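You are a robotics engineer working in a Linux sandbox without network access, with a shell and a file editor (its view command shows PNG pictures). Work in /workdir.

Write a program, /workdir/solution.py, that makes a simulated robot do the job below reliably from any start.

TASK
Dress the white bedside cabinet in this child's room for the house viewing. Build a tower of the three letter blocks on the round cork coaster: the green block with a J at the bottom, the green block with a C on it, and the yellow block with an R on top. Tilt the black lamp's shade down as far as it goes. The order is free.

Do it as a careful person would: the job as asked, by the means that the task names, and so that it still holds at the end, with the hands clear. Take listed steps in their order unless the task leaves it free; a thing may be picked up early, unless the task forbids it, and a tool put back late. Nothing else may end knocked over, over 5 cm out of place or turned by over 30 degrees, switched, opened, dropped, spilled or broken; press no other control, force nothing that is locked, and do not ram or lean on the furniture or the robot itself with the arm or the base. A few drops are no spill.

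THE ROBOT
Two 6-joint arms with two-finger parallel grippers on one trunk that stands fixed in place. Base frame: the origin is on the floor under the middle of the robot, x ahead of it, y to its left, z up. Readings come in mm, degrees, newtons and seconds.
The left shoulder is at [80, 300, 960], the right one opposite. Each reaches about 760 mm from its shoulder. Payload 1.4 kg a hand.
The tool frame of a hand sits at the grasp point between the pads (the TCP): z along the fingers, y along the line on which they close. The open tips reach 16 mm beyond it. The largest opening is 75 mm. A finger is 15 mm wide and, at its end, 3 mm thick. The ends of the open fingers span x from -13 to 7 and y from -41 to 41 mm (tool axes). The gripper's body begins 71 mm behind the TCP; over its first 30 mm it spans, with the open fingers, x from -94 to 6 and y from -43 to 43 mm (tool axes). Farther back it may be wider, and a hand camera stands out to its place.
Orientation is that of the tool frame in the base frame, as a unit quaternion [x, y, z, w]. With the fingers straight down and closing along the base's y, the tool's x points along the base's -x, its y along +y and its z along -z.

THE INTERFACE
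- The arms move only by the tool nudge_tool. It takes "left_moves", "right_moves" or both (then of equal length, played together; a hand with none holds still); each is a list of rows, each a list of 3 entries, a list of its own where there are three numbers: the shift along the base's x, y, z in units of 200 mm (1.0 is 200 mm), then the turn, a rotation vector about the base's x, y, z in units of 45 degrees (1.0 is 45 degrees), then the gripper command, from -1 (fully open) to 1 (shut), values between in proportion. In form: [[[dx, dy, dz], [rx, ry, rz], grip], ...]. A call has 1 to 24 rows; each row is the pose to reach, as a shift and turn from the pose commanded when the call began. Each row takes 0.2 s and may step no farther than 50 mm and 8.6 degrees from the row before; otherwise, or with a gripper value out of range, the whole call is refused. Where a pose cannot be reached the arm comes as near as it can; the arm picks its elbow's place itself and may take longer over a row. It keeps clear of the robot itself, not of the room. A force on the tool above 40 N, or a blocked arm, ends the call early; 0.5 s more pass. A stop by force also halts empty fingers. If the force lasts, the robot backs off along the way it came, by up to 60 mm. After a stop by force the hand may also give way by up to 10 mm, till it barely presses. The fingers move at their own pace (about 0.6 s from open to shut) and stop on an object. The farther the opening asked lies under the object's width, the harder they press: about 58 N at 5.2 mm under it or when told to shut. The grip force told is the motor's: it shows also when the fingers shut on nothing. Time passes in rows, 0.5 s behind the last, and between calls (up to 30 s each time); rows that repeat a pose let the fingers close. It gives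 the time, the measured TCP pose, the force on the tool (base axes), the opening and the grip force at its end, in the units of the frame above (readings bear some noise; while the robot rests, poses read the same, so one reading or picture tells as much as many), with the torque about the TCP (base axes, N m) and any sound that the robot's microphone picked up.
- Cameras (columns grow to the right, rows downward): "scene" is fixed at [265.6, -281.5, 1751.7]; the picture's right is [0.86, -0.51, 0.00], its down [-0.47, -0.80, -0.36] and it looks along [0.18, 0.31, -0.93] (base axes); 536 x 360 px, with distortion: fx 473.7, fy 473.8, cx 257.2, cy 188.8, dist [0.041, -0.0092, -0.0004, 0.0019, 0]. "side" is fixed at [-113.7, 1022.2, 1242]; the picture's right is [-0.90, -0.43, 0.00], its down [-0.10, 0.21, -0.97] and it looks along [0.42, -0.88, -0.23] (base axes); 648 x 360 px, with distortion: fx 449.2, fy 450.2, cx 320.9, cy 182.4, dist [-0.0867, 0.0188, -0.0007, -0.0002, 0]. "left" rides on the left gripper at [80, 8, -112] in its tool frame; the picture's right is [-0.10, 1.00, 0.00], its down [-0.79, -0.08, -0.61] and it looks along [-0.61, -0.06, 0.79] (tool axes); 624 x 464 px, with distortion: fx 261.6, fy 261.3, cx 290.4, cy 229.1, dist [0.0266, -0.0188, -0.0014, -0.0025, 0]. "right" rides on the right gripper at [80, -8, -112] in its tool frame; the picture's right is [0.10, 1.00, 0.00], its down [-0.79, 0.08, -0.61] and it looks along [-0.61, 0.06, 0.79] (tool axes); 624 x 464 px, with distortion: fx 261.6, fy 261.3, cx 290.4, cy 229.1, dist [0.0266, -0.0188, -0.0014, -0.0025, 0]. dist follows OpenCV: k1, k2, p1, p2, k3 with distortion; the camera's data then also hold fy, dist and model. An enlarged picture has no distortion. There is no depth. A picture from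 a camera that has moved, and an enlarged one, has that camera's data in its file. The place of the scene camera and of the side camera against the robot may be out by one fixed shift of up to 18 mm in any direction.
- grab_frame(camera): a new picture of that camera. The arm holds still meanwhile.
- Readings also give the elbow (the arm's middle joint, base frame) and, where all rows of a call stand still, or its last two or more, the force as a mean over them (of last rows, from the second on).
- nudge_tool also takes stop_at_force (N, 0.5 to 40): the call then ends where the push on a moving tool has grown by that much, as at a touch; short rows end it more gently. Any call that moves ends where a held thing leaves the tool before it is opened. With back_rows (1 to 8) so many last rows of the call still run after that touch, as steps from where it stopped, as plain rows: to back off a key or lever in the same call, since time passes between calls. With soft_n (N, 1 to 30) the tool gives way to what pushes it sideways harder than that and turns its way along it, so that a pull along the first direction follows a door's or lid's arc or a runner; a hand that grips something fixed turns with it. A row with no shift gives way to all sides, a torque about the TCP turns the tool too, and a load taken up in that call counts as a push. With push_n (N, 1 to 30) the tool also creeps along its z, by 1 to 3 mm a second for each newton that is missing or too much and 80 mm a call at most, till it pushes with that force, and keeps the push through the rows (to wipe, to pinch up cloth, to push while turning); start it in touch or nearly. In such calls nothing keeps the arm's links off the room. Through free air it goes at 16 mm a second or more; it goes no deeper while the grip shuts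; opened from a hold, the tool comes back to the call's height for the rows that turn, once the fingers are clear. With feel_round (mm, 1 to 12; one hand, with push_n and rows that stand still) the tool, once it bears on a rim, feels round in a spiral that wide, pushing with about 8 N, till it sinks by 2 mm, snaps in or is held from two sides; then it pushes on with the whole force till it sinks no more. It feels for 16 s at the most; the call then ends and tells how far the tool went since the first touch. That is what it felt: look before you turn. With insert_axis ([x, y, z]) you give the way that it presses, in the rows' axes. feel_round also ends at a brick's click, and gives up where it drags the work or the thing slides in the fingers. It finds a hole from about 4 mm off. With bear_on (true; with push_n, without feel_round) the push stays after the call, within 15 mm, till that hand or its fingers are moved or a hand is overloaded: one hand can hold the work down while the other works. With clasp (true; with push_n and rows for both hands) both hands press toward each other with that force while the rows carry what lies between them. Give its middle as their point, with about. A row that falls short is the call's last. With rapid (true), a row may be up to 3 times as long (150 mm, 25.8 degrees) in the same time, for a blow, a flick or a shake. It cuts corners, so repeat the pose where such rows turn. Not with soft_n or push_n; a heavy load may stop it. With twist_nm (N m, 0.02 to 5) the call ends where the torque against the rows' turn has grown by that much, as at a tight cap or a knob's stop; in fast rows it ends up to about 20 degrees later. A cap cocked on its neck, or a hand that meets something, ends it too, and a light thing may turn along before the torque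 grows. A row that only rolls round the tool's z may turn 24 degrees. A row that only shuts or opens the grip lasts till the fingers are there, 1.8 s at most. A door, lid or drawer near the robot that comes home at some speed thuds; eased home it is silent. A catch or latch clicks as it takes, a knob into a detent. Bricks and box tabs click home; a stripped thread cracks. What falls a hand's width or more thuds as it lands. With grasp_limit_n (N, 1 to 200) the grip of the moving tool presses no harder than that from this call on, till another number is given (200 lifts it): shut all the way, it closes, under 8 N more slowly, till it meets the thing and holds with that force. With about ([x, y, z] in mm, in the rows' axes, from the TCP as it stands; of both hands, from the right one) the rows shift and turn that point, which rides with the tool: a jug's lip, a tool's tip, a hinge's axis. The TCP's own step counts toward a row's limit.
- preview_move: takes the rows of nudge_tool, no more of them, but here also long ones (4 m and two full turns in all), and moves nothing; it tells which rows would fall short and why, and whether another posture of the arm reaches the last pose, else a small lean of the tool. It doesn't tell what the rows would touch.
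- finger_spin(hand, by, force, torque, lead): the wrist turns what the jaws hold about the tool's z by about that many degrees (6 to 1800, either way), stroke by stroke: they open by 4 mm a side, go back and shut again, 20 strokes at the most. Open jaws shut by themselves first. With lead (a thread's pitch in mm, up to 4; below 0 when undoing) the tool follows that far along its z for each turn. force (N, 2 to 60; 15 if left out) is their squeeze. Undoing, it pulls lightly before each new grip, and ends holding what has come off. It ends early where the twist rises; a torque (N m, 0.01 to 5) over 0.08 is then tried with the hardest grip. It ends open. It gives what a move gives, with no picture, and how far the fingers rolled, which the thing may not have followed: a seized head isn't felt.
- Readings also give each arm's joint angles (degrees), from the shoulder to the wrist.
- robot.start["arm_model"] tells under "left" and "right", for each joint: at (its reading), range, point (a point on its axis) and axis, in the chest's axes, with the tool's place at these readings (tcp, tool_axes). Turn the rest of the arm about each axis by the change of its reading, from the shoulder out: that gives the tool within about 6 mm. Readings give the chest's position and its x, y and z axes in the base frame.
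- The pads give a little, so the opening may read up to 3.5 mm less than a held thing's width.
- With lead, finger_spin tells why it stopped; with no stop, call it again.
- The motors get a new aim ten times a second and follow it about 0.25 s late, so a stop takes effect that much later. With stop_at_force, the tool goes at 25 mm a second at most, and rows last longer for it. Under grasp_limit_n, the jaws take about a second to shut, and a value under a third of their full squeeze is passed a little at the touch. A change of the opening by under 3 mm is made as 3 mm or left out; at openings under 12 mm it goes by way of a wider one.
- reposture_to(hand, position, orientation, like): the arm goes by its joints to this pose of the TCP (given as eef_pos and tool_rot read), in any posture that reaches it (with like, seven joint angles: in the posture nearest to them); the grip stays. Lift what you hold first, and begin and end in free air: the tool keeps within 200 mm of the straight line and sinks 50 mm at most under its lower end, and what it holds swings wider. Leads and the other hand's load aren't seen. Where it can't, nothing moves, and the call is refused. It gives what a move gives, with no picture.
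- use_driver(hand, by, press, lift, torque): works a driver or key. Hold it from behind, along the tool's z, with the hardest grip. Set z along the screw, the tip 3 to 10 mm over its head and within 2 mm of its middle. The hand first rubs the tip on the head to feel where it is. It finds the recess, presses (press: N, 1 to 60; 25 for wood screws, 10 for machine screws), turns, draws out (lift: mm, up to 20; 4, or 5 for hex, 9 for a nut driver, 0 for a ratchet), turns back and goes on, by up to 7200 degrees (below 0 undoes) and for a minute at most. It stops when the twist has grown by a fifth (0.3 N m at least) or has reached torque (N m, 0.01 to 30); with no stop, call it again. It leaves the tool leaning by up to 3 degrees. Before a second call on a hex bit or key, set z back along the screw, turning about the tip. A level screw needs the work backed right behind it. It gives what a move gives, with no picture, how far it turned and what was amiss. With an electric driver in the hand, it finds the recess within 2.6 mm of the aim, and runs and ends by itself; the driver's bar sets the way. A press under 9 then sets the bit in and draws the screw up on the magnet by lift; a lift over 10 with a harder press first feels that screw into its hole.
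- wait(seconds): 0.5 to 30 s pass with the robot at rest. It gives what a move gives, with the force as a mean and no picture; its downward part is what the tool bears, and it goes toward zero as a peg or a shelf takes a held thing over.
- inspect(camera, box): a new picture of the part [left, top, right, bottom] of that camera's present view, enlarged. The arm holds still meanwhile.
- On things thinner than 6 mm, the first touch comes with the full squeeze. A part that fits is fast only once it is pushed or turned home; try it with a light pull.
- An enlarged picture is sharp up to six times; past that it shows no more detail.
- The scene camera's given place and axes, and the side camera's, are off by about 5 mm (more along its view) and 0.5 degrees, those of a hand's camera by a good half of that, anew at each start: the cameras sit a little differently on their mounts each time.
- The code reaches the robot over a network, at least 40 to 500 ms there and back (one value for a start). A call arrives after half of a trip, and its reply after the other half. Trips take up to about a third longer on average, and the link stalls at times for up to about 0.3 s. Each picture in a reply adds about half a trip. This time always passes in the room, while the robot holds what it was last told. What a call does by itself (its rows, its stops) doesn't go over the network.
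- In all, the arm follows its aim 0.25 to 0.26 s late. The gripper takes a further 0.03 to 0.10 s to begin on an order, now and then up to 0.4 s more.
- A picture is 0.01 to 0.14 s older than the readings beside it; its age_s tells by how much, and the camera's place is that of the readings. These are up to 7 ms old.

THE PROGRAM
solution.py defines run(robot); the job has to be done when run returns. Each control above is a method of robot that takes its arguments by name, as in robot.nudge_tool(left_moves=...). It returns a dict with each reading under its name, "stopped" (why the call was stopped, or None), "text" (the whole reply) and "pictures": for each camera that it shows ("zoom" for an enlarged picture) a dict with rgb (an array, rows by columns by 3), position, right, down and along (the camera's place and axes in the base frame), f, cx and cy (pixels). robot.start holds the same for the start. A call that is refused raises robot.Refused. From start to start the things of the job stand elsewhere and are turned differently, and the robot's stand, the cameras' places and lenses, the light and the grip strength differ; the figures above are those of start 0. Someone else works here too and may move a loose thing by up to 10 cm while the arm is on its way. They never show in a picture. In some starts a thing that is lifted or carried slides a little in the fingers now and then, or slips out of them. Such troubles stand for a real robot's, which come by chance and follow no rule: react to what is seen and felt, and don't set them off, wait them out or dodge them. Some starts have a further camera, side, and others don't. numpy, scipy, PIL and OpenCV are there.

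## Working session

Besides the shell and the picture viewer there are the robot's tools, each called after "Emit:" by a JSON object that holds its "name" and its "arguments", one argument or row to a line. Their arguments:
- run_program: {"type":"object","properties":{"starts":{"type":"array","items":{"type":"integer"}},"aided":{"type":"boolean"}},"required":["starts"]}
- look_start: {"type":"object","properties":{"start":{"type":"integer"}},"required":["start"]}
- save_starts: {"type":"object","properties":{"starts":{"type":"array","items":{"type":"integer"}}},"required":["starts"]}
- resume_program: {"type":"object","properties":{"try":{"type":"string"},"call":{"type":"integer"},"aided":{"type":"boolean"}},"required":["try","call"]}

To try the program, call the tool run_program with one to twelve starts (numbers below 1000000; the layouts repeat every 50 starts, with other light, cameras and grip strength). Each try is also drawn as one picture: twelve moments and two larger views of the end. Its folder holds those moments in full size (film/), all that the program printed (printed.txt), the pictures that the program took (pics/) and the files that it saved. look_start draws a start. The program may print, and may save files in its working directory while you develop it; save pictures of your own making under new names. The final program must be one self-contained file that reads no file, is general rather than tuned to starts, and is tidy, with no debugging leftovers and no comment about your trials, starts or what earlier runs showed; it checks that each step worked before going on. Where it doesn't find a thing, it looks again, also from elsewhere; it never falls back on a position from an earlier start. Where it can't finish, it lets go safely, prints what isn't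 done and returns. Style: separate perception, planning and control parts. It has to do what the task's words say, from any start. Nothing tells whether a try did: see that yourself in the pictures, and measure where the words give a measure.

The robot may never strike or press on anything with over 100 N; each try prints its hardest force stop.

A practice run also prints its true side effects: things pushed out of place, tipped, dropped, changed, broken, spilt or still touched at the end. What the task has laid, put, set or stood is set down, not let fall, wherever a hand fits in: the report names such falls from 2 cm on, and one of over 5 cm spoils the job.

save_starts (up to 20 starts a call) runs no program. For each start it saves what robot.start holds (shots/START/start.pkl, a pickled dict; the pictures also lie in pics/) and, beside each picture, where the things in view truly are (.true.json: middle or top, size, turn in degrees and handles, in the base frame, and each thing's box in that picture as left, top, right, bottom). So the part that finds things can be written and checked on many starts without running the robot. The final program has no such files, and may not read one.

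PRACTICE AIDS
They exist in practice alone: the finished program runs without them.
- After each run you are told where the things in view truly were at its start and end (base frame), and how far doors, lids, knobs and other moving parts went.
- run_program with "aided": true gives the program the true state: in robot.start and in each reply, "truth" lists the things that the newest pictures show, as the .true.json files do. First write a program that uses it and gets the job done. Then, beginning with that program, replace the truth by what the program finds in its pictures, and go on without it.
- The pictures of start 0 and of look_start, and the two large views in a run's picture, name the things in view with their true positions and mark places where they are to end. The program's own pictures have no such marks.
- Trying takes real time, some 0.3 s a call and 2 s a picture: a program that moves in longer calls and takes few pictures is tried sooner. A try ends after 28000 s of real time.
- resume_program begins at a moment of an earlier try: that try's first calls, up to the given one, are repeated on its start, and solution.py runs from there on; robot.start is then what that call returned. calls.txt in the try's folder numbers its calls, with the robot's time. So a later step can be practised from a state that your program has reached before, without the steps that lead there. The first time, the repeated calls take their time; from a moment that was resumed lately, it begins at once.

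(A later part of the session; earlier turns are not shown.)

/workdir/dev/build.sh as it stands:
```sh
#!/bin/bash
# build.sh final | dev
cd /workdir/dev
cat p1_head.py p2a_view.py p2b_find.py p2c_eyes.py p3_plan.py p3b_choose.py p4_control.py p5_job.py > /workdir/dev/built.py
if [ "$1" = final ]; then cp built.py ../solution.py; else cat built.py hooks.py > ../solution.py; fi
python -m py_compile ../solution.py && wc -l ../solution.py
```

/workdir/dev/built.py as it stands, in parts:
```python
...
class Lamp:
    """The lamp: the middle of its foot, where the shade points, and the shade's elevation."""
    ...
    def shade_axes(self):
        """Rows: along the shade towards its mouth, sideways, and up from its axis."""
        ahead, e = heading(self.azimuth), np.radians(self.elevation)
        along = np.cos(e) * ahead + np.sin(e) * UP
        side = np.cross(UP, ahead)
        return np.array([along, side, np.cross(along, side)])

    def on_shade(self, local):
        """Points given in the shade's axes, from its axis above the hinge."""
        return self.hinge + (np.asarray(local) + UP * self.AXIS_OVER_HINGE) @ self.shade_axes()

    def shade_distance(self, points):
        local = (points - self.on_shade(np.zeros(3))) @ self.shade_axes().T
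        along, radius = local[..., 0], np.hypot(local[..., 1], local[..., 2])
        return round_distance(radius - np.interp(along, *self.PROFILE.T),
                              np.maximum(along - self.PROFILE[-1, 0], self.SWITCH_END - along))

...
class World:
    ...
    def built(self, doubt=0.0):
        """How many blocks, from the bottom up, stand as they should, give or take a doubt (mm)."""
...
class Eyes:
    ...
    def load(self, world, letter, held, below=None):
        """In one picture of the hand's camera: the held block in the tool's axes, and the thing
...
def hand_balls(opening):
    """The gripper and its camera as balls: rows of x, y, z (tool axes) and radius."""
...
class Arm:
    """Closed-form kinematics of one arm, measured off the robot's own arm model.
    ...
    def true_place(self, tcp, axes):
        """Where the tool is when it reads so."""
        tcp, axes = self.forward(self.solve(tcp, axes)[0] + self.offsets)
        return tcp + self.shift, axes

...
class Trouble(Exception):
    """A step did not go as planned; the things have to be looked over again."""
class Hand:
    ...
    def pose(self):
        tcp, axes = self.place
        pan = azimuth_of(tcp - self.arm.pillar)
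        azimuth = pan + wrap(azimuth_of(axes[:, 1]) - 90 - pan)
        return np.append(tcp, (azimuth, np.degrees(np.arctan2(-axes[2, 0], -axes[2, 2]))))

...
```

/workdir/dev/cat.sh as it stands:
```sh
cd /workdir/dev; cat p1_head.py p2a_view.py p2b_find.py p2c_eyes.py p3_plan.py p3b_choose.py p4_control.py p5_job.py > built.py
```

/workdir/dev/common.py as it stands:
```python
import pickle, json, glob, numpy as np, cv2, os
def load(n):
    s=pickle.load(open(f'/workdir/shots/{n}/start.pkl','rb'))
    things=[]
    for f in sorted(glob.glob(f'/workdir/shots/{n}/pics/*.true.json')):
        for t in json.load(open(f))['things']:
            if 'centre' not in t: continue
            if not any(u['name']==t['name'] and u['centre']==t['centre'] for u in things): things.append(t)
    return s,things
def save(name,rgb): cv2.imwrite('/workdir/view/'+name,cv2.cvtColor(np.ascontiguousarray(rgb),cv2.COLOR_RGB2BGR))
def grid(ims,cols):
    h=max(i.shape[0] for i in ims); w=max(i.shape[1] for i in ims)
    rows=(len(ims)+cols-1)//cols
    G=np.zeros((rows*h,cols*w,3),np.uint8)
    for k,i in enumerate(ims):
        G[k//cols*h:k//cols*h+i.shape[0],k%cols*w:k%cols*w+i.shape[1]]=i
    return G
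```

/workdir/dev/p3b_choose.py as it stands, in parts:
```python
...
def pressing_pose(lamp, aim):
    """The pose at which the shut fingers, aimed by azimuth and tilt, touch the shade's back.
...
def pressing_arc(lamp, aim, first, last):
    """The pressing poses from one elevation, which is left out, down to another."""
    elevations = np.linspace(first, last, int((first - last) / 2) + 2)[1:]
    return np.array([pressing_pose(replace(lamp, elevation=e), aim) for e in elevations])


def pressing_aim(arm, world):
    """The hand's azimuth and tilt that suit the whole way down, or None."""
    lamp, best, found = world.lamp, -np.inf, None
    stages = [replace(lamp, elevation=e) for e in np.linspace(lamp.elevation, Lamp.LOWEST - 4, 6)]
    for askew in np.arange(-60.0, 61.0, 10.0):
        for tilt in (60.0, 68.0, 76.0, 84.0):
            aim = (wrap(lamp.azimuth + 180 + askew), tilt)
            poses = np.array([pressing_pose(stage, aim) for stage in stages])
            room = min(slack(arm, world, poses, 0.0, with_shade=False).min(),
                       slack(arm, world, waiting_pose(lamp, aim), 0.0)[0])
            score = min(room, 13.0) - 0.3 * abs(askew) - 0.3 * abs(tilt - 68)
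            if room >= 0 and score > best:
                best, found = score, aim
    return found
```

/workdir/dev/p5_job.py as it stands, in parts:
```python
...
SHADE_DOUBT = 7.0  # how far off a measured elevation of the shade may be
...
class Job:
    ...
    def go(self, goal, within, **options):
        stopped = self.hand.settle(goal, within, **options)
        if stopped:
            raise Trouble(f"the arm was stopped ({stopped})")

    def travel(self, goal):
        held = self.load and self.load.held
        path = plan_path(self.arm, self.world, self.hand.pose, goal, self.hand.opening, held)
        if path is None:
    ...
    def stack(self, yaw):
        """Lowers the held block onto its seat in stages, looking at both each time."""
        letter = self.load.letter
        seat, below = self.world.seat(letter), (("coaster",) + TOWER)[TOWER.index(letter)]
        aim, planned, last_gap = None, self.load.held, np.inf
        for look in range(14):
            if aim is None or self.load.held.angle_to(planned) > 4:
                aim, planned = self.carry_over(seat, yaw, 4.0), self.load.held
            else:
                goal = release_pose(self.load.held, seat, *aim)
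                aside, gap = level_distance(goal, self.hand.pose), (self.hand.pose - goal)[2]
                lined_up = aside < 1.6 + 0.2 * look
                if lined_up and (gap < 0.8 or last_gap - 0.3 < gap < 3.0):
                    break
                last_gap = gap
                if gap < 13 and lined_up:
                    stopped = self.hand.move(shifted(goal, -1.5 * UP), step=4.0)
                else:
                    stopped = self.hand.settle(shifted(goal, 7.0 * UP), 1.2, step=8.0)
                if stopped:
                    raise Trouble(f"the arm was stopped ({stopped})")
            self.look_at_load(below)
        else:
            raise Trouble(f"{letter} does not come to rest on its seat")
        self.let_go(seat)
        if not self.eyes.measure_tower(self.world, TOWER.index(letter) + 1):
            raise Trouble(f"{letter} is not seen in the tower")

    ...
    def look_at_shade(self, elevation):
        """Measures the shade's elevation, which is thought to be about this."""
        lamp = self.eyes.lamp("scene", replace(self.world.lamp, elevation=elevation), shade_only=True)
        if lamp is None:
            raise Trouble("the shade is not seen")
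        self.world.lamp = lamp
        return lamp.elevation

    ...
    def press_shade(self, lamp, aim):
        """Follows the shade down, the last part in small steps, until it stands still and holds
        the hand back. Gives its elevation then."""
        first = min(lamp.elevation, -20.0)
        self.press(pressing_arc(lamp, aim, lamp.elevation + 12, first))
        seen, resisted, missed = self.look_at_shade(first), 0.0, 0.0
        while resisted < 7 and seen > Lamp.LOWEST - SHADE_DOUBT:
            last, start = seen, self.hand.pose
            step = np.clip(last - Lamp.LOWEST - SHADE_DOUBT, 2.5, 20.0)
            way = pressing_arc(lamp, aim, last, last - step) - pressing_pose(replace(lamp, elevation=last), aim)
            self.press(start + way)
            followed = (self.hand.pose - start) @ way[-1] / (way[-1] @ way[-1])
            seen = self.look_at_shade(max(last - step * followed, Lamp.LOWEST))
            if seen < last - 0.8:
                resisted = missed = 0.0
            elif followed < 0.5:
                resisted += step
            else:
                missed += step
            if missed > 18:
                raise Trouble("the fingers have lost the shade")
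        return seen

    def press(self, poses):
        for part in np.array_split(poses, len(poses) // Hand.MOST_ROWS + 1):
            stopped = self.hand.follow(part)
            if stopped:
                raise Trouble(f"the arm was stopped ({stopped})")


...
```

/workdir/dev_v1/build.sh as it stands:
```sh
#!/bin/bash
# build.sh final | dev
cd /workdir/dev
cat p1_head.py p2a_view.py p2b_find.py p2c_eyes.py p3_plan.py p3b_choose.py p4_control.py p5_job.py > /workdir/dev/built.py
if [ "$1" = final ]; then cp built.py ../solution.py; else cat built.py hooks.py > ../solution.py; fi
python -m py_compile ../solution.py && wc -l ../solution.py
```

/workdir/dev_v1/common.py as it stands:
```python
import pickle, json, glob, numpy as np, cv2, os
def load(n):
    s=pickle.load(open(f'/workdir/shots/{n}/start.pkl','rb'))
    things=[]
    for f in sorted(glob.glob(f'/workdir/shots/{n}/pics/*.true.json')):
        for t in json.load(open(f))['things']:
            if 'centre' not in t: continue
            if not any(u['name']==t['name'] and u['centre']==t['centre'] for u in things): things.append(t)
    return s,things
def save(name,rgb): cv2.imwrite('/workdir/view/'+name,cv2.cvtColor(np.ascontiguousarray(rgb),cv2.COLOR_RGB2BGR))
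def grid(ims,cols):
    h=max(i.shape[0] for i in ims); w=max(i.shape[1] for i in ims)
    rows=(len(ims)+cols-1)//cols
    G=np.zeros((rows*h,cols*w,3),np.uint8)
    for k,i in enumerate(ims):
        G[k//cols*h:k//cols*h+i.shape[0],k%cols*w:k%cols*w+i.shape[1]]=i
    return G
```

View /workdir/view/z.png

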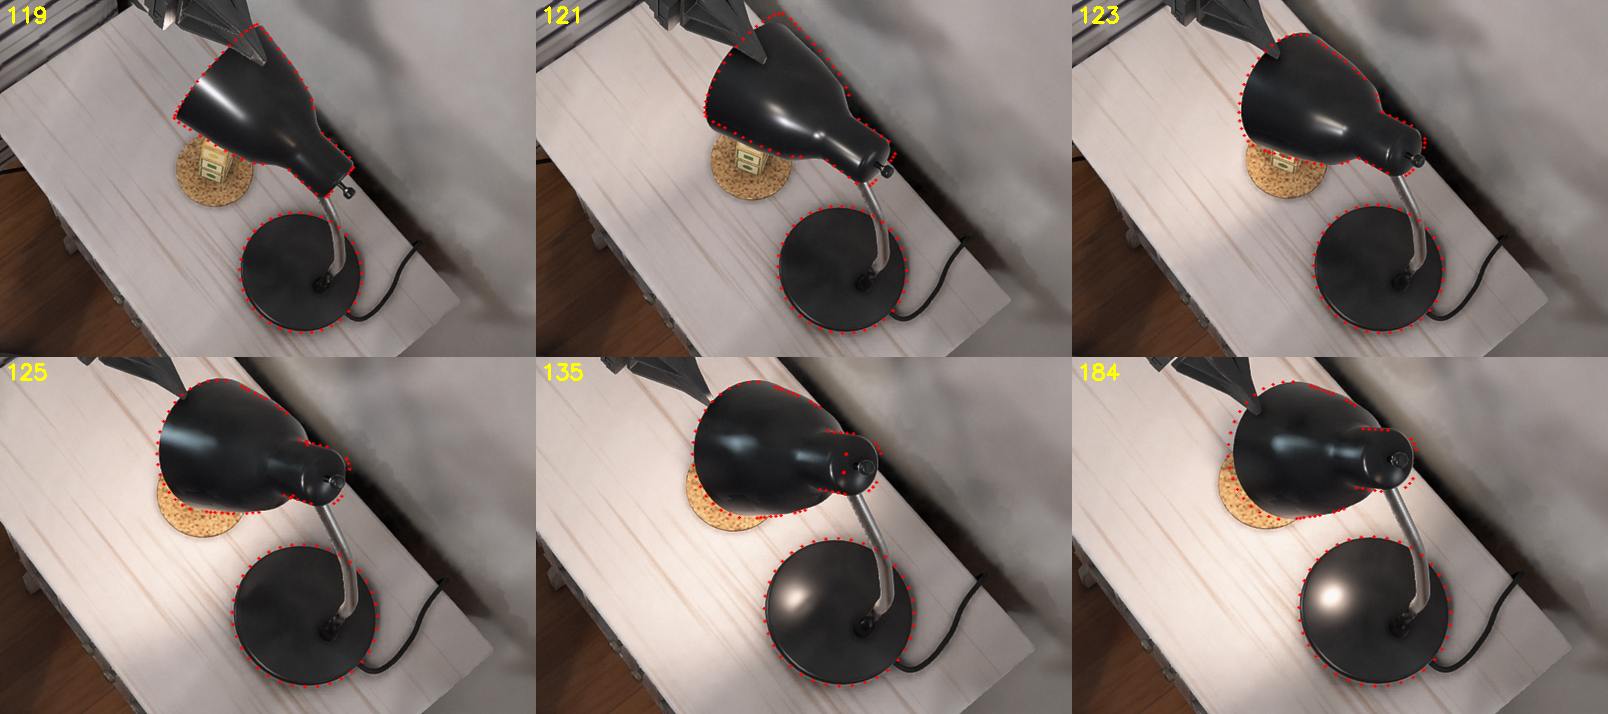

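```bash
cd /workdir/dev; cat > s6.py <<'E'
from common import *
import sys,re
exec(open('/workdir/dev/built.py').read())
np.set_printoptions(precision=1,suppress=True,linewidth=200)
nums=lambda s:[float(x) for x in re.findall(r'-?\d+\.?\d*',s)]
for run in sys.argv[1:]:
    M,start=pickle.load(open(f'/workdir/runs/{run}/moves.pkl','rb')); arm=Arm(start,'left')
    L=open(f'/workdir/runs/{run}/out.txt').read().split('\n'); i=[k for k,l in enumerate(L) if 'TILT_SHADE' in l][0]
    cal=nums([l for l in L[:i] if 'cal=' in l][-1].split('cal=')[1]); arm.offsets,arm.shift=np.array(cal[:6]),np.array(cal[6:9])
    print(run); prev=None
    for l in L[i:]:
        if 'SURVEY' in l: break
        if 'lamp Lamp' not in l: continue
        v=nums(l.split('Lamp')[1]); F=np.array(v[5:8]); true=v[8]-28
        k=[j for j,(a,b) in enumerate(M) if np.allclose(b['left_contact_force'],F,atol=0.051) and b['left_opening']<1][-1]
        b=M[k][1]; tcp,ax=arm.true_place(np.array(b['left_eef_pos']),Rotation.from_quat(b['left_tool_rot']).as_matrix())
        lamp=Lamp(np.array(v[:3]),v[3],true); tip=tcp+ax@(5,0,14)
        loc=(tip-lamp.on_shade(np.zeros(3)))@lamp.shade_axes().T
        f=hand_balls(0.)[-42:]; gap=(lamp.shade_distance(tcp+f[:,:3]@ax.T)-f[:,3]).min()
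        cmd=np.array(M[k][0]['left_moves'][-1][0])*200
        print(f' true {true:6.1f} seen {v[4]:6.1f} tip {loc} gap {gap:5.1f} cmd {cmd} did {tcp-prev if prev is not None else 0} F {F}'); prev=tcp
E
python s6.py 012_start23 012_start39 012_start4 012_start40 012_start13 | cut -c1-170
```

```text
012_start23
 true    5.0 seen    6.7 tip [78.8 -0.8 91.2] gap  32.7 cmd [ 3.  -0.3 -7.1] did 0 F [-8.4  1.7 -3.3]
 true  -17.6 seen   -5.3 tip [85.4 -4.6 53.5] gap   0.2 cmd [ -9.6  39.7 -77.9] did [ -2.6  35.6 -73.6] F [ 7.2 -2.6  2.9]
 true  -29.7 seen  -30.0 tip [102.8  -5.7  55. ] gap  -1.4 cmd [ -4.6  21.5 -35.6] did [ -2.8  23.  -30.2] F [ 1.  -0.2  3.4]
 true  -46.2 seen  -46.3 tip [110.7  -5.2  54.2] gap  -3.7 cmd [ -1.5   3.7 -43.6] did [ -1.    3.9 -43. ] F [0.4 0.5 3.3]
 true  -49.9 seen  -49.9 tip [113.8  -7.   53.7] gap  -4.6 cmd [ -0.1  -0.7 -10.6] did [  1.8  -0.1 -11. ] F [0.  0.6 3.1]
 true  -52.3 seen  -52.4 tip [117.2  -6.1  53. ] gap  -3.8 cmd [ 0.  -0.6 -5.6] did [-0.9 -0.3 -8.7] F [0.3 0.3 2.5]
 true  -53.0 seen  -53.2 tip [124.3  -5.   49. ] gap  -4.0 cmd [ 0.1 -0.9 -5.6] did [-1.1  0.2 -9.6] F [-0.2  0.8  1.8]
 true  -53.8 seen  -54.0 tip [128.1  -5.3  47.1] gap  -2.4 cmd [ 0.1 -0.9 -5.7] did [ 0.4 -0.1 -6. ] F [ 1.  -0.1  2.5]
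 true  -53.8 seen  -54.0 tip [132.1  -5.1  43.9] gap   1.6 cmd [ 0.1 -1.  -5.6] did [-0.3 -0.3 -5.1] F [0.  0.1 2.4]
 true  -53.8 seen  -54.0 tip [136.5  -2.   37.4] gap   4.2 cmd [ 0.1 -1.1 -5.5] did [-2.5 -3.1 -7.4] F [-1.5  1.   1.4]
 true  -53.8 seen  -54.0 tip [140.6  -2.4  31.9] gap   8.2 cmd [ 0.1 -1.1 -5.5] did [ 0.7 -1.9 -6.5] F [-2.2  0.7  0.9]
 true  -53.8 seen  -54.0 tip [143.4  -2.3  28.7] gap   9.6 cmd [ 0.1 -1.1 -5.5] did [ 0.  -0.9 -4.2] F [1.4 0.5 0.6]
 true  -53.8 seen  -54.0 tip [145.8  -2.1  24.8] gap   9.5 cmd [ 0.1 -1.1 -5.5] did [ 0.2 -1.7 -4.3] F [0.4 0.7 1.6]
 true  -53.8 seen  -54.0 tip [153.5  -2.5  19.6] gap  15.7 cmd [ 0.1 -1.1 -5.5] did [ 0.3  0.4 -9.2] F [-1.8  0.9  0.9]
012_start39
 true    5.0 seen    6.8 tip [77.6 -0.1 87.1] gap  29.0 cmd [-5.9 -2.6  8.5] did 0 F [-0.4  1.2 -2.2]
 true  -11.3 seen   -9.0 tip [89.9  4.6 55.3] gap   1.2 cmd [ -6.4  39.7 -73.5] did [-11.2  34.1 -57.6] F [ 5.2 -1.6  1.9]
 true  -25.3 seen  -20.4 tip [100.5   6.5  55.7] gap  -0.3 cmd [ -3.2  18.8 -37.6] did [ -5.3  20.  -30.9] F [ 0.9 -0.7  1.1]
 true  -40.7 seen  -41.4 tip [113.3   5.4  57.3] gap  -1.1 cmd [ -1.8  10.9 -41.9] did [ -1.3  13.4 -41. ] F [-1.7 -0.2  4.7]
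 true  -49.2 seen  -49.6 tip [118.4   5.2  56.3] gap  -2.6 cmd [  0.2  -0.7 -21.5] did [  0.4  -1.  -24.6] F [-2.7  2.   4.2]
 true  -50.1 seen  -50.5 tip [124.6   5.   52.6] gap   0.0 cmd [ 0.1 -0.6 -5.7] did [ 0.2  0.6 -9.2] F [0.4 0.1 2.6]
 true  -50.7 seen  -51.3 tip [126.4   4.3  51.3] gap  -1.7 cmd [ 0.2 -0.7 -5.7] did [ 0.6 -0.3 -3.7] F [0.2 0.4 1.9]
 true  -51.0 seen  -51.6 tip [131.9   3.9  46.8] gap   1.7 cmd [ 0.2 -0.8 -5.6] did [ 0.4 -0.2 -7.7] F [1.5 0.2 3.1]
 true  -51.0 seen  -51.5 tip [136.1   3.5  42.8] gap   5.9 cmd [ 0.2 -0.9 -5.6] did [ 0.5 -0.4 -5.8] F [-1.5  1.8  2.4]
 true  -51.0 seen  -51.3 tip [139.9   1.9  38.9] gap   8.9 cmd [ 0.2 -0.8 -5.6] did [ 1.6 -0.3 -5.4] F [-1.1  0.4  2.2]
 true  -51.0 seen  -51.6 tip [143.7   2.6  35. ] gap  12.5 cmd [ 0.2 -0.8 -5.6] did [-0.5 -0.8 -5.4] F [1.  0.7 1.4]
 true  -51.0 seen  -51.5 tip [146.8   2.   31. ] gap  15.6 cmd [ 0.2 -0.9 -5.6] did [ 0.7 -1.  -4.9] F [0.4 0.7 1.7]
 true  -51.0 seen  -51.5 tip [150.7   1.4  27.1] gap  17.3 cmd [ 0.2 -0.8 -5.6] did [ 0.8 -0.5 -5.6] F [-0.9  0.8  3.4]
 true  -51.0 seen  -51.6 tip [155.5   2.   22.6] gap  20.6 cmd [ 0.2 -0.8 -5.6] did [-0.5 -0.6 -6.5] F [-3.2  1.2  2.2]
012_start4
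 true    5.0 seen    2.3 tip [84.   3.6 83.8] gap  26.2 cmd [91.9 -7.8  9.5] did 0 F [-7.6  2.  -3.2]
 true  -16.0 seen  -16.8 tip [86.9 -3.3 54.8] gap   1.0 cmd [ -0.9  32.9 -71.4] did [  2.3  30.9 -63.4] F [ 6.8 -3.8  2.6]
 true  -28.2 seen  -24.3 tip [97.1 -5.8 55.9] gap   0.3 cmd [ -1.9  13.8 -40.5] did [ -0.1  17.8 -27.2] F [ 0.4 -0.3  3.4]
 true  -46.5 seen  -43.8 tip [109.2  -8.   57.2] gap  -0.6 cmd [ -1.1   8.2 -42.8] did [  0.8  10.2 -47.2] F [0.7 1.2 4. ]
 true  -53.2 seen  -50.9 tip [114.2  -7.7  58.6] gap  -0.2 cmd [  0.1  -0.8 -16.2] did [ -0.3   0.3 -18.3] F [-1.4  1.7  3.8]
 true  -55.0 seen  -52.7 tip [116.1  -7.4  59. ] gap  -0.2 cmd [ 0.1 -0.8 -5.6] did [-0.4 -0.1 -5.5] F [0.1 1.7 2.7]
 true  -56.9 seen  -54.8 tip [119.   -8.4  59.3] gap  -0.3 cmd [ 0.2 -1.  -5.6] did [ 0.9  0.2 -6.6] F [-0.2  2.2  2.8]
 true  -58.0 seen  -55.8 tip [125.9  -8.5  55.9] gap   1.9 cmd [ 0.2 -1.1 -5.6] did [  0.3  -0.3 -10.1] F [-3.8  2.9  1.8]
 true  -58.0 seen  -55.9 tip [127.9  -9.5  54.4] gap   0.1 cmd [ 0.2 -1.3 -5.6] did [ 1.  -0.2 -2.5] F [-2.6  1.9  3.3]
 true  -58.0 seen  -55.9 tip [133.8  -8.9  47.5] gap   2.7 cmd [ 0.2 -1.3 -5.6] did [-0.2 -2.7 -8.6] F [-3.   1.4  2.3]
 true  -58.0 seen  -56.0 tip [143.1  -4.4  37.7] gap   8.5 cmd [ 0.2 -1.3 -5.6] did [ -3.7  -3.9 -12.9] F [-0.6  1.4  1.4]
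 true  -58.0 seen  -55.9 tip [147.3  -3.2  33.1] gap  10.3 cmd [ 0.2 -1.3 -5.6] did [-0.9 -1.8 -6. ] F [0.4 0.5 2. ]
 true  -58.0 seen  -55.9 tip [153.5  -3.   28.6] gap  12.6 cmd [ 0.2 -1.3 -5.6] did [-0.2 -0.6 -7.6] F [-0.7  1.4  2.3]
 true  -58.0 seen  -55.9 tip [158.7  -2.4  24.2] gap  16.6 cmd [ 0.2 -1.3 -5.6] did [-0.4 -1.1 -6.7] F [-1.9  0.9  2.1]
 true  -58.0 seen  -55.9 tip [162.   -1.6  19. ] gap  15.7 cmd [ 0.2 -1.3 -5.6] did [-0.4 -2.7 -5.6] F [-3.   1.1  2.6]
 true  -58.0 seen  -56.0 tip [160.3  -3.1  18.9] gap  14.9 cmd [ 0.2 -1.3 -5.6] did [ 1.5 -0.7  1.2] F [-1.6  0.8  1.8]
 true  -58.0 seen  -56.1 tip [159.6  -4.7  18.1] gap  14.4 cmd [ 0.2 -1.2 -5.6] did [ 1.7 -0.7  0. ] F [-3.1  0.7  3.6]
 true  -58.0 seen  -56.0 tip [156.7  -5.   48.7] gap  24.1 cmd [ 3.5  3.9 25.1] did [-3.1 24.2 18.6] F [ 2.8 -1.2 -2.3]
012_start40
 true    5.0 seen    4.3 tip [82.1  0.6 78.9] gap  25.9 cmd [-1.6  2.6 12.3] did 0 F [-4.8  1.8 -4.5]
 true  -11.8 seen  -12.2 tip [90.4 -0.7 59.3] gap   4.9 cmd [ -5.   34.7 -67.1] did [ -4.2  32.2 -47.3] F [ 5.4 -2.9  3.8]
 true  -32.1 seen  -32.0 tip [95.8 -1.2 59.1] gap   3.8 cmd [ -2.5  16.9 -39.8] did [ -2.2  18.8 -43.1] F [ 8.2 -1.8  3.2]
 true  -43.7 seen  -43.6 tip [102.7  -3.1  57.8] gap   1.2 cmd [ -0.1   2.2 -41.9] did [  0.8   5.3 -31.1] F [1.5 0.6 4.5]
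 true  -51.4 seen  -51.2 tip [104.9  -2.6  58. ] gap   1.1 cmd [  0.2  -0.9 -16.5] did [ -0.1  -1.4 -18.7] F [1.2 0.  3.4]
 true  -53.5 seen  -52.9 tip [106.9  -2.7  58.3] gap   1.0 cmd [ 0.2 -0.8 -5.5] did [ 0.2  0.1 -6.1] F [0.6 0.5 3.1]
 true  -54.7 seen  -54.1 tip [108.   -2.6  58.1] gap   0.6 cmd [ 0.2 -1.  -5.5] did [-0.1 -0.4 -3.7] F [0.4 0.5 2.4]
 true  -56.6 seen  -56.0 tip [108.6  -2.8  58.2] gap   0.7 cmd [ 0.2 -1.1 -5.5] did [ 0.4 -0.9 -4.6] F [1.  1.7 3. ]
 true  -58.0 seen  -57.3 tip [109.4  -2.9  57.7] gap  -0.0 cmd [ 0.2 -1.3 -5.5] did [ 0.3 -1.2 -4. ] F [0.4 2.2 3.6]
 true  -58.0 seen  -57.4 tip [109.6  -2.9  57.3] gap  -0.5 cmd [ 0.3 -1.5 -5.5] did [-0.  -0.2 -0.4] F [-1.3  2.9  4.4]
 true  -58.0 seen  -57.4 tip [109.9  -3.   56.9] gap  -0.9 cmd [ 0.3 -1.5 -5.5] did [ 0.2  0.  -0.6] F [-2.5  4.9  5.6]
 true  -58.0 seen  -57.8 tip [109.8  -4.3  56.2] gap  -1.6 cmd [ 0.3 -1.5 -5.5] did [ 1.4 -0.4 -0.4] F [-7.3  7.1  5.4]
 true  -58.0 seen  -57.8 tip [115.   -4.6  85.6] gap  26.9 cmd [ 4.3  9.3 36.3] did [-4.2 27.3 11.3] F [ 3.4 -2.4 -1.5]
012_start13
 true    5.0 seen    6.4 tip [80.6 -0.1 88.7] gap  30.1 cmd [ 97.4 -29.   28.5] did 0 F [-10.8   4.   -4.7]
 true  -15.7 seen  -17.7 tip [85.9 -4.5 54.1] gap   0.6 cmd [ -4.1  37.2 -76.2] did [ -0.6  32.9 -67.7] F [ 4.  -1.9  2. ]
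 true  -30.3 seen  -33.8 tip [95.4 -8.  53.6] gap  -1.4 cmd [ -1.4  13.  -41.3] did [  0.5  17.4 -32.8] F [ 2.9 -1.   2.9]
 true  -44.8 seen  -42.6 tip [98.9 -8.  52.1] gap  -3.5 cmd [  0.2   1.4 -38.1] did [ -0.2   1.8 -34.2] F [0.9 0.8 3.2]
 true  -52.4 seen  -50.3 tip [104.9  -8.8  52.9] gap  -3.8 cmd [  0.3  -0.8 -18.8] did [  0.7   1.  -20.2] F [-0.1  1.5  3.3]
 true  -54.6 seen  -52.5 tip [107.3  -8.9  53. ] gap  -4.1 cmd [ 0.2 -0.7 -5.6] did [ 0.2  0.  -6.6] F [-0.1  1.4  3.1]
 true  -57.8 seen  -55.7 tip [110.2  -8.9  53.8] gap  -3.9 cmd [ 0.2 -0.9 -5.6] did [ 0.1 -0.5 -8.7] F [ 3.1 -0.9  2. ]
 true  -58.0 seen  -55.7 tip [110.1  -9.4  53.3] gap  -4.3 cmd [ 0.2 -1.3 -5.5] did [ 0.5 -0.6 -0.7] F [4.9 0.2 3.4]
 true  -58.0 seen  -55.7 tip [110.  -10.6  52.5] gap  -4.9 cmd [ 0.2 -1.3 -5.5] did [ 1.3 -0.5 -0.4] F [-3.8  2.8  3.7]
 true  -58.0 seen  -55.7 tip [109.6 -12.   52.1] gap  -5.0 cmd [ 0.2 -1.3 -5.5] did [ 1.5 -0.3  0.1] F [-2.5  3.6  4.6]
 true  -58.0 seen  -55.9 tip [109.6 -11.1  82.2] gap  24.7 cmd [ 3.2 -0.3  6.5] did [-4.7 25.1 16. ] F [-0.2 -1.8 -2.3]
```

```bash
cd /workdir/dev; python - <<'E'
def sub(f,a,b,c=1):
    s=open(f).read(); assert s.count(a)>=1,(f,a); open(f,'w').write(s.replace(a,b,c))
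sub('p5_job.py','''        first = min(lamp.elevation, -20.0)
        self.press(pressing_arc(lamp, aim, lamp.elevation + 12, first))
        seen, resisted, missed = self.look_at_shade(first), 0.0, 0.0
        while resisted < 7 and seen > Lamp.LOWEST - SHADE_DOUBT:
            last, start = seen, self.hand.pose
            step = np.clip(last - Lamp.LOWEST - SHADE_DOUBT, 2.5, 20.0)
            way = pressing_arc(lamp, aim, last, last - step) - pressing_pose(replace(lamp, elevation=last), aim)
            self.press(start + way)
            followed = (self.hand.pose - start) @ way[-1] / (way[-1] @ way[-1])
            seen = self.look_at_shade(max(last - step * followed, Lamp.LOWEST))
            if seen < last - 0.8:
                resisted = missed = 0.0
            elif followed < 0.5:
''','''        reached = self.press(lamp, aim, lamp.elevation + 12, min(lamp.elevation, -20.0))
        seen, resisted, missed = self.look_at_shade(reached), 0.0, 0.0
        while resisted < 7 and seen > Lamp.LOWEST - SHADE_DOUBT:
            last, start = seen, reached
            step = np.clip(last - Lamp.LOWEST - SHADE_DOUBT, 2.5, 20.0)
            reached = self.press(lamp, aim, start, start - step)
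            seen = self.look_at_shade(max(last + reached - start, Lamp.LOWEST))
            if seen < last - 0.8:
                resisted = missed = 0.0
            elif reached > start - step / 2:
''')
sub('p5_job.py','''    def press(self, poses):
        for part in''','''    def press(self, lamp, aim, first, last):
        """Moves the fingers round the hinge between two elevations. Gives the one they reach."""
        poses = pressing_arc(lamp, aim, first, last)
        for part in''')
sub('p5_job.py','''                raise Trouble(f"the arm was stopped ({stopped})")


def run''','''                raise Trouble(f"the arm was stopped ({stopped})")
        return touched_elevation(replace(lamp, elevation=last), aim, self.hand.pose)


def run''')
sub('p3b_choose.py','''def pressing_aim(arm, world):''','''def touched_elevation(lamp, aim, pose):
    """The elevation, near the present one, at which the shade would touch the fingers at a pose."""
    for _ in range(6):
        gap = (pose - pressing_pose(lamp, aim))[:3] @ lamp.shade_axes()[2]
        lamp = replace(lamp, elevation=lamp.elevation + np.degrees(gap / Lamp.PROFILE[-1, 0]))
    return lamp.elevation


def pressing_aim(arm, world):''')
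E
cd /workdir/runs; sed -n '/TRANSFER.*letter=.C/,/TRANSFER.*letter=.R/p' 012_start39/out.txt | grep -E "move|held|TRANS|STACK|LET|tower|open |miss" | cut -c1-170
```

```text
[ 52    71s] TRANSFER Transfer(letter='C', grasp=array([627.9, 176.5, 763.9,  16.5,  45. ]), opening=60.0, yaw=np.float64(-20.146364310284326), place=None)
[ 53    73s]     open 60.00 60.20
[ 54    76s]     move [590.6 165.5 822.8  16.5  45. ] err [-0.7  1.7  9.4 -0.   0.2] F [-4.9  2.3  1. ]
[ 55    78s]     move [590.6 165.5 822.8  16.5  45. ] err [-0.4  0.1  0.6 -0.3 -0.1] F [-4.7  1.4  0.7]
[ 56    79s]     move [590.6 165.5 802.8  16.5  45. ] err [ 2.1 -0.7  0.4  0.3  0.3] F [-4.6  1.7  1.1]
[ 57    79s]    miss C ([ 1.4 -3.3 -0.3], [-0.3 -0.1 -0.1])
[ 58    82s]     move [608.9 170.9 783.7  16.5  45. ] err [-3.2 -1.4 -1.9  0.4  0. ] F [-5.3  1.   1.2]
[ 59    83s]     move [608.9 170.9 783.7  16.5  45. ] err [ 1.4 -0.8  1.3  0.1  0.2] F [-5.9  0.6  1.4]
[ 60    85s]     move [608.9 170.9 783.7  16.5  45. ] err [ 2.8 -0.7  1.7 -0.2  0.3] F [-1.5  1.4  1.3]
[ 61    86s]     move [608.9 170.9 783.7  16.5  45. ] err [ 1.1 -0.  -0.4 -0.2  0.2] F [ 0.5 -1.1  1.6]
[ 62    86s]    miss C ([ 1.1  3.1 -0.3], [-0.   0.1  0.3])
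[ 63    89s]     move [627.9 176.5 763.9  16.5  45. ] err [-2.9  0.5 -1.9  0.2 -0.4] F [-6.5  0.9  2.7]
[ 64    90s]     move [627.9 176.5 763.9  16.5  45. ] err [ 0.8 -0.3  0.8  0.1  0.2] F [-7.3  1.7  2.5]
[ 65    90s]    miss C ([ 1.  -0.7 -0.1], [ 0.   0.1 -1.5])
[ 66    92s]     open 0.00 33.00
[ 67    94s]     move [627.7 176.5 789.8  17.5  45.3] err [ -5.8   1.8 -19.6  -0.   -1.5] F [-0.2 -0.9 -3.3]
[ 68    96s]     move [627.7 176.5 789.8  17.5  45.3] err [-0.8  1.  -1.  -0.  -0.5] F [ 2.4 -0.3 -2.9]
[ 69    96s]    held ([ 1.6  0.5 11.3], [ 0.2 -0.3  0.3]) open 33.00 rel None F [ 2.4 -0.3 -2.9]
[ 69    96s] STACK
[ 70   100s]     move [516.3 136.3 850.1 -19.8  45. ] err [6.4 0.8 9.1 0.7 0.9] F [ 4.4 -1.4 -1.6]
[ 71   101s]     move [516.3 136.3 850.1 -19.8  45. ] err [-1.1 -0.7  2.1 -0.5 -0.1] F [ 1.6 -0.4 -1.2]
[ 72   102s]     move [516.3 136.3 830.1 -19.8  45. ] err [ 1.8 -0.5  9.4 -0.2  0.7] F [ 0.6 -0.3  1.8]
[ 73   104s]     move [516.3 136.3 830.1 -19.8  45. ] err [-0.1 -0.1 -0.7 -0.4  0.4] F [-0.4 -0.3  1.9]
[ 74   104s]    held ([ 1.7  0.6 11.3], [-0.3  0.1 -0.2]) open 33.00 rel [ 0.6  2.  59. ] F [-0.4 -0.3  1.9]
[ 74   104s]    miss J ([-1.1 -2.2 -0.2], [ 0.  -0.   0.9])
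[ 75   106s]     move [516.5 136.2 812.2 -19.8  45.1] err [-0.4  0.4 -0.8 -0.1 -0.5] F [-2.9  2.1  2.8]
[ 76   108s]     move [516.5 136.2 812.2 -19.8  45.1] err [-0.3  0.4 -0.8 -0.  -0.4] F [-1.7  1.1  1.2]
[ 77   109s]     move [516.5 136.2 812.2 -19.8  45.1] err [ 1.8 -0.2  0.4  0.2  0.4] F [1.3 0.7 1.2]
[ 78   111s]     move [516.5 136.2 812.2 -19.8  45.1] err [-0.6  0.2 -1.4  0.   0.2] F [ 1.3 -0.1  0.9]
[ 79   111s]    held ([ 1.7  0.5 11.2], [ 0.3 -0.1  0.2]) open 33.00 rel [-1.   0.2 40.4] F [ 1.3 -0.1  0.9]
[ 79   111s]    miss J ([ 0.3 -0.2 -0.3], [0.1 0.1 0.2])
[ 80   113s]     move [516.5 136.3 803.6 -19.8  45.1] err [-2.9  0.9  0.7 -0.  -0.3] F [-2.7  0.6  2. ]
[ 81   113s]    held ([ 1.7  0.4 11.3], [0.3 0.2 0.2]) open 33.00 rel [-3.   0.8 33.9] F [-2.7  0.6  2. ]
[ 81   113s]    miss J ([ 0.3 -0.4 -0.5], [-0.   0.  -0.2])
[ 82   116s]     move [516.4 136.4 812.1 -19.8  45.2] err [-1.3  0.6 -6.6  0.2 -0.5] F [-6.   1.7  1. ]
[ 83   117s]     move [516.4 136.4 812.1 -19.8  45.2] err [-1.4  0.6 -6.4  0.1 -0.7] F [ 0.8 -0.6 -3.2]
[ 84   119s]     move [516.4 136.4 812.1 -19.8  45.2] err [ 0.  -0.1 -0.7  0.1 -0.4] F [ 0.2 -0.1 -3.7]
[ 85   119s]    held ([ 1.7  0.6 11.3], [-0.6  0.1 -0.4]) open 33.00 rel [-0.2 -0.2 40.1] F [ 0.2 -0.1 -3.7]
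[ 85   119s]    miss J ([ 0.  -0.3  0.5], [0.  0.  0.1])
[ 86   121s]     move [516.4 136.3 803.7 -19.8  45.3] err [ 4.8 -1.4 10.5 -0.   1. ] F [ 1.2 -0.5  0.1]
[ 87   121s]    held ([ 1.7  0.7 11.2], [-0.2 -0.3 -0.2]) open 33.00 rel [ 4.6 -2.1 44. ] F [ 1.2 -0.5  0.1]
[ 87   121s]    miss J ([-0.4  0.5 -0. ], [-0.  -0.   0.1])
[ 88   124s]     move [516.5 136.1 812.1 -19.8  45. ] err [ 2.1  0.3 -0.7 -0.1  0.7] F [ 1.8 -0.2 -0.7]
[ 89   125s]     move [516.5 136.1 812.1 -19.8  45. ] err [-2.6  0.8 -3.7 -0.1 -0.4] F [ 1.5 -0.8 -1.4]
[ 90   126s]     move [516.5 136.1 812.1 -19.8  45. ] err [-3.1  1.1 -3.8 -0.  -1. ] F [-0.2  0.1 -2.7]
[ 91   128s]     move [516.5 136.1 812.1 -19.8  45. ] err [-0.3 -0.  -1.5 -0.1 -0.3] F [ 1.2  0.7 -1. ]
[ 92   128s]    held ([ 1.7  0.5 11.2], [ 0.5 -0.   0.4]) open 33.00 rel [-1.2 -0.4 39.9] F [ 1.2  0.7 -1. ]
[ 92   128s]    miss J ([ 0.3 -0.  -0.1], [0.1 0.  0.2])
[ 93   130s]     move [516.5 136.3 803.6 -19.8  45. ] err [ 4.6 -1.7 11.  -0.   1.4] F [0.6 0.6 0.3]
[ 94   130s]    held ([ 1.7  0.5 11.2], [-0.1  0.  -0.1]) open 33.00 rel [ 4.5 -2.4 44.2] F [0.6 0.6 0.3]
[ 94   130s]    miss J ([ 0.1  0.4 -0. ], [ 0.  -0.   0.1])
[ 95   132s]     move [516.5 136.3 812.1 -19.8  45. ] err [ 1.4 -0.8 -0.2  0.2  0.5] F [-0.3  0.2  0.8]
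[ 96   134s]     move [516.5 136.3 812.1 -19.8  45. ] err [-2.1  1.4 -2.8  0.2 -0.7] F [-1.9  1.4 -0.1]
[ 97   135s]     move [516.5 136.3 812.1 -19.8  45. ] err [-1.   0.7 -2.  -0.  -0.3] F [-1.9  0.6  0.2]
[ 98   136s]     move [516.5 136.3 812.1 -19.8  45. ] err [-1.   0.  -1.9 -0.1 -0.2] F [-1.1  0.8  0. ]
[ 99   136s]    held ([ 1.6  0.5 11.3], [-0.   0.2  0. ]) open 33.00 rel [-0.8  0.2 39.5] F [-1.1  0.8  0. ]
[ 99   136s]    miss J ([-0.2 -0.5  0.2], [0.  0.  0.1])
[100   139s]     move [516.3 136.3 803.6 -19.8  45.2] err [ 3.6 -0.9  6.7 -0.1  0.8] F [-0.1  0.1  1.7]
[101   139s]    held ([ 1.7  0.6 11.3], [-0.3  0.1 -0.2]) open 33.00 rel [ 3.5 -1.2 40.3] F [-0.1  0.1  1.7]
[101   139s]    miss J ([-0.2  0.1 -0.4], [0.  0.1 0. ])
[102   141s]     move [516.4 136.2 812.2 -19.8  45.3] err [ 0.3  0.  -4.1 -0.1  0. ] F [ 0.7 -0.1 -0.4]
[103   143s]     move [516.4 136.2 812.2 -19.8  45.3] err [-0.5  0.1 -4.4 -0.  -0.2] F [ 4.7 -0.6 -2.9]
[104   144s]     move [516.4 136.2 812.2 -19.8  45.3] err [-2.9  1.5 -5.5 -0.1 -1. ] F [ 1.4 -0.5 -3.2]
[105   146s]     move [516.4 136.2 812.2 -19.8  45.3] err [-1.7  0.6 -0.9  0.2 -0.5] F [ 1.3 -0.8 -2.3]
[106   146s]    held ([ 1.7  0.5 11.3], [ 0.3 -0.3  0.1]) open 33.00 rel [-2.4  0.3 40.4] F [ 1.3 -0.8 -2.3]
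[106   146s]    miss J ([ 0.5 -0.   0.2], [-0.   0.1  0.1])
[107   148s]     move [516.4 136.3 803.6 -19.8  45. ] err [ 1.8 -0.1 10.1  0.2  0.8] F [-4.2  0.7  1.4]
[108   148s]    held ([ 1.7  0.6 11.3], [-0.2  0.1 -0.1]) open 33.00 rel [ 1.6 -1.3 43.5] F [-4.2  0.7  1.4]
[108   148s]    miss J ([ 0.2  1.1 -0.2], [0.  0.1 0.2])
[109   151s]     move [516.4 136.2 803.7 -19.8  45.2] err [ 3.5 -2.   3.5  0.   1.1] F [-1.2 -0.6  2.4]
[110   151s]    held ([ 1.7  0.5 11.3], [ 0.2 -0.   0.2]) open 33.00 rel [ 3.5 -2.1 36.8] F [-1.2 -0.6  2.4]
[110   151s]    miss J ([-0.1 -0.4 -0.2], [ 0.1 -0.1  0.4])
[111   153s]     move [516.5 136.3 803.7 -19.8  45.2] err [ 1.8 -0.6  0.7 -0.1  0.3] F [-2.   0.5  0.3]
[112   153s]    held ([ 1.7  0.5 11.4], [-0.1  0.1 -0.1]) open 33.00 rel [ 1.3 -1.2 33.8] F [-2.   0.5  0.3]
[112   153s]    miss J ([ 0.2  0.4 -0.4], [ 0.  -0.  -0.1])
[112   153s] LET_GO
[113   156s]     open 60.00 60.00
[114   159s]     move [481.2 148.8 843.3 -19.8  45.3] err [ 0.2 -0.3 -7.9 -0.  -0.5] F [ 3.9 -0.9 -3.5]
[115   160s]     move [481.2 148.8 843.3 -19.8  45.3] err [-2.1  0.8 -1.8 -0.1 -0.4] F [ 2.2 -0.3 -2.5]
[116   160s]   tower True ([ 1.6 -1.7  0. ], [ 1.3 -1.2  0. ]) (-20.05, -19.93)
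[116   160s] TRANSFER Transfer(letter='R', grasp=array([474.9,  39.7, 763.9,  28.6,  40. ]), opening=60.0, yaw=np.float64(-19.927467431859654), place=None)
```

```bash
cd /workdir/dev; python - <<'E'
def sub(f,a,b,c=1):
    s=open(f).read(); assert s.count(a)>=1,(f,a); open(f,'w').write(s.replace(a,b,c))
sub('p5_job.py','aside < 1.6 + 0.2 * look','aside < 2.2 + 0.17 * look')
sub('p5_job.py','if gap < 13 and lined_up:','if gap < 13 and (lined_up or (gap > 2.5 and aside < 6)):')
E
cat > /workdir/dev/sum.py <<'E'
import sys,glob,re
for d in sorted(glob.glob(f'/workdir/runs/{sys.argv[1]}_*')):
    L=open(d+'/out.txt').read().split('\n')
    ev=[]
    for l in L:
        m=re.match(r'\[ *(\d+) +(\d+)s\] (TRANSFER.*letter=.(.)|STACK|SET_ASIDE|TILT_SHADE|SURVEY|END)',l)
        if m: ev.append((m.group(4) or m.group(3)[:3].lower())+m.group(1))
        elif l.startswith('Looking'): ev.append('<'+l[15:]+'>')
        elif l.startswith('   !!'): ev.append('!!'+l[14:70])
    print(d.split('/')[-1],' '.join(ev))
E
./build.sh dev; rm -rf /workdir/runs/011*; rm -rf /workdir/runs/*/pics
```

```text
1762 ../solution.py
```

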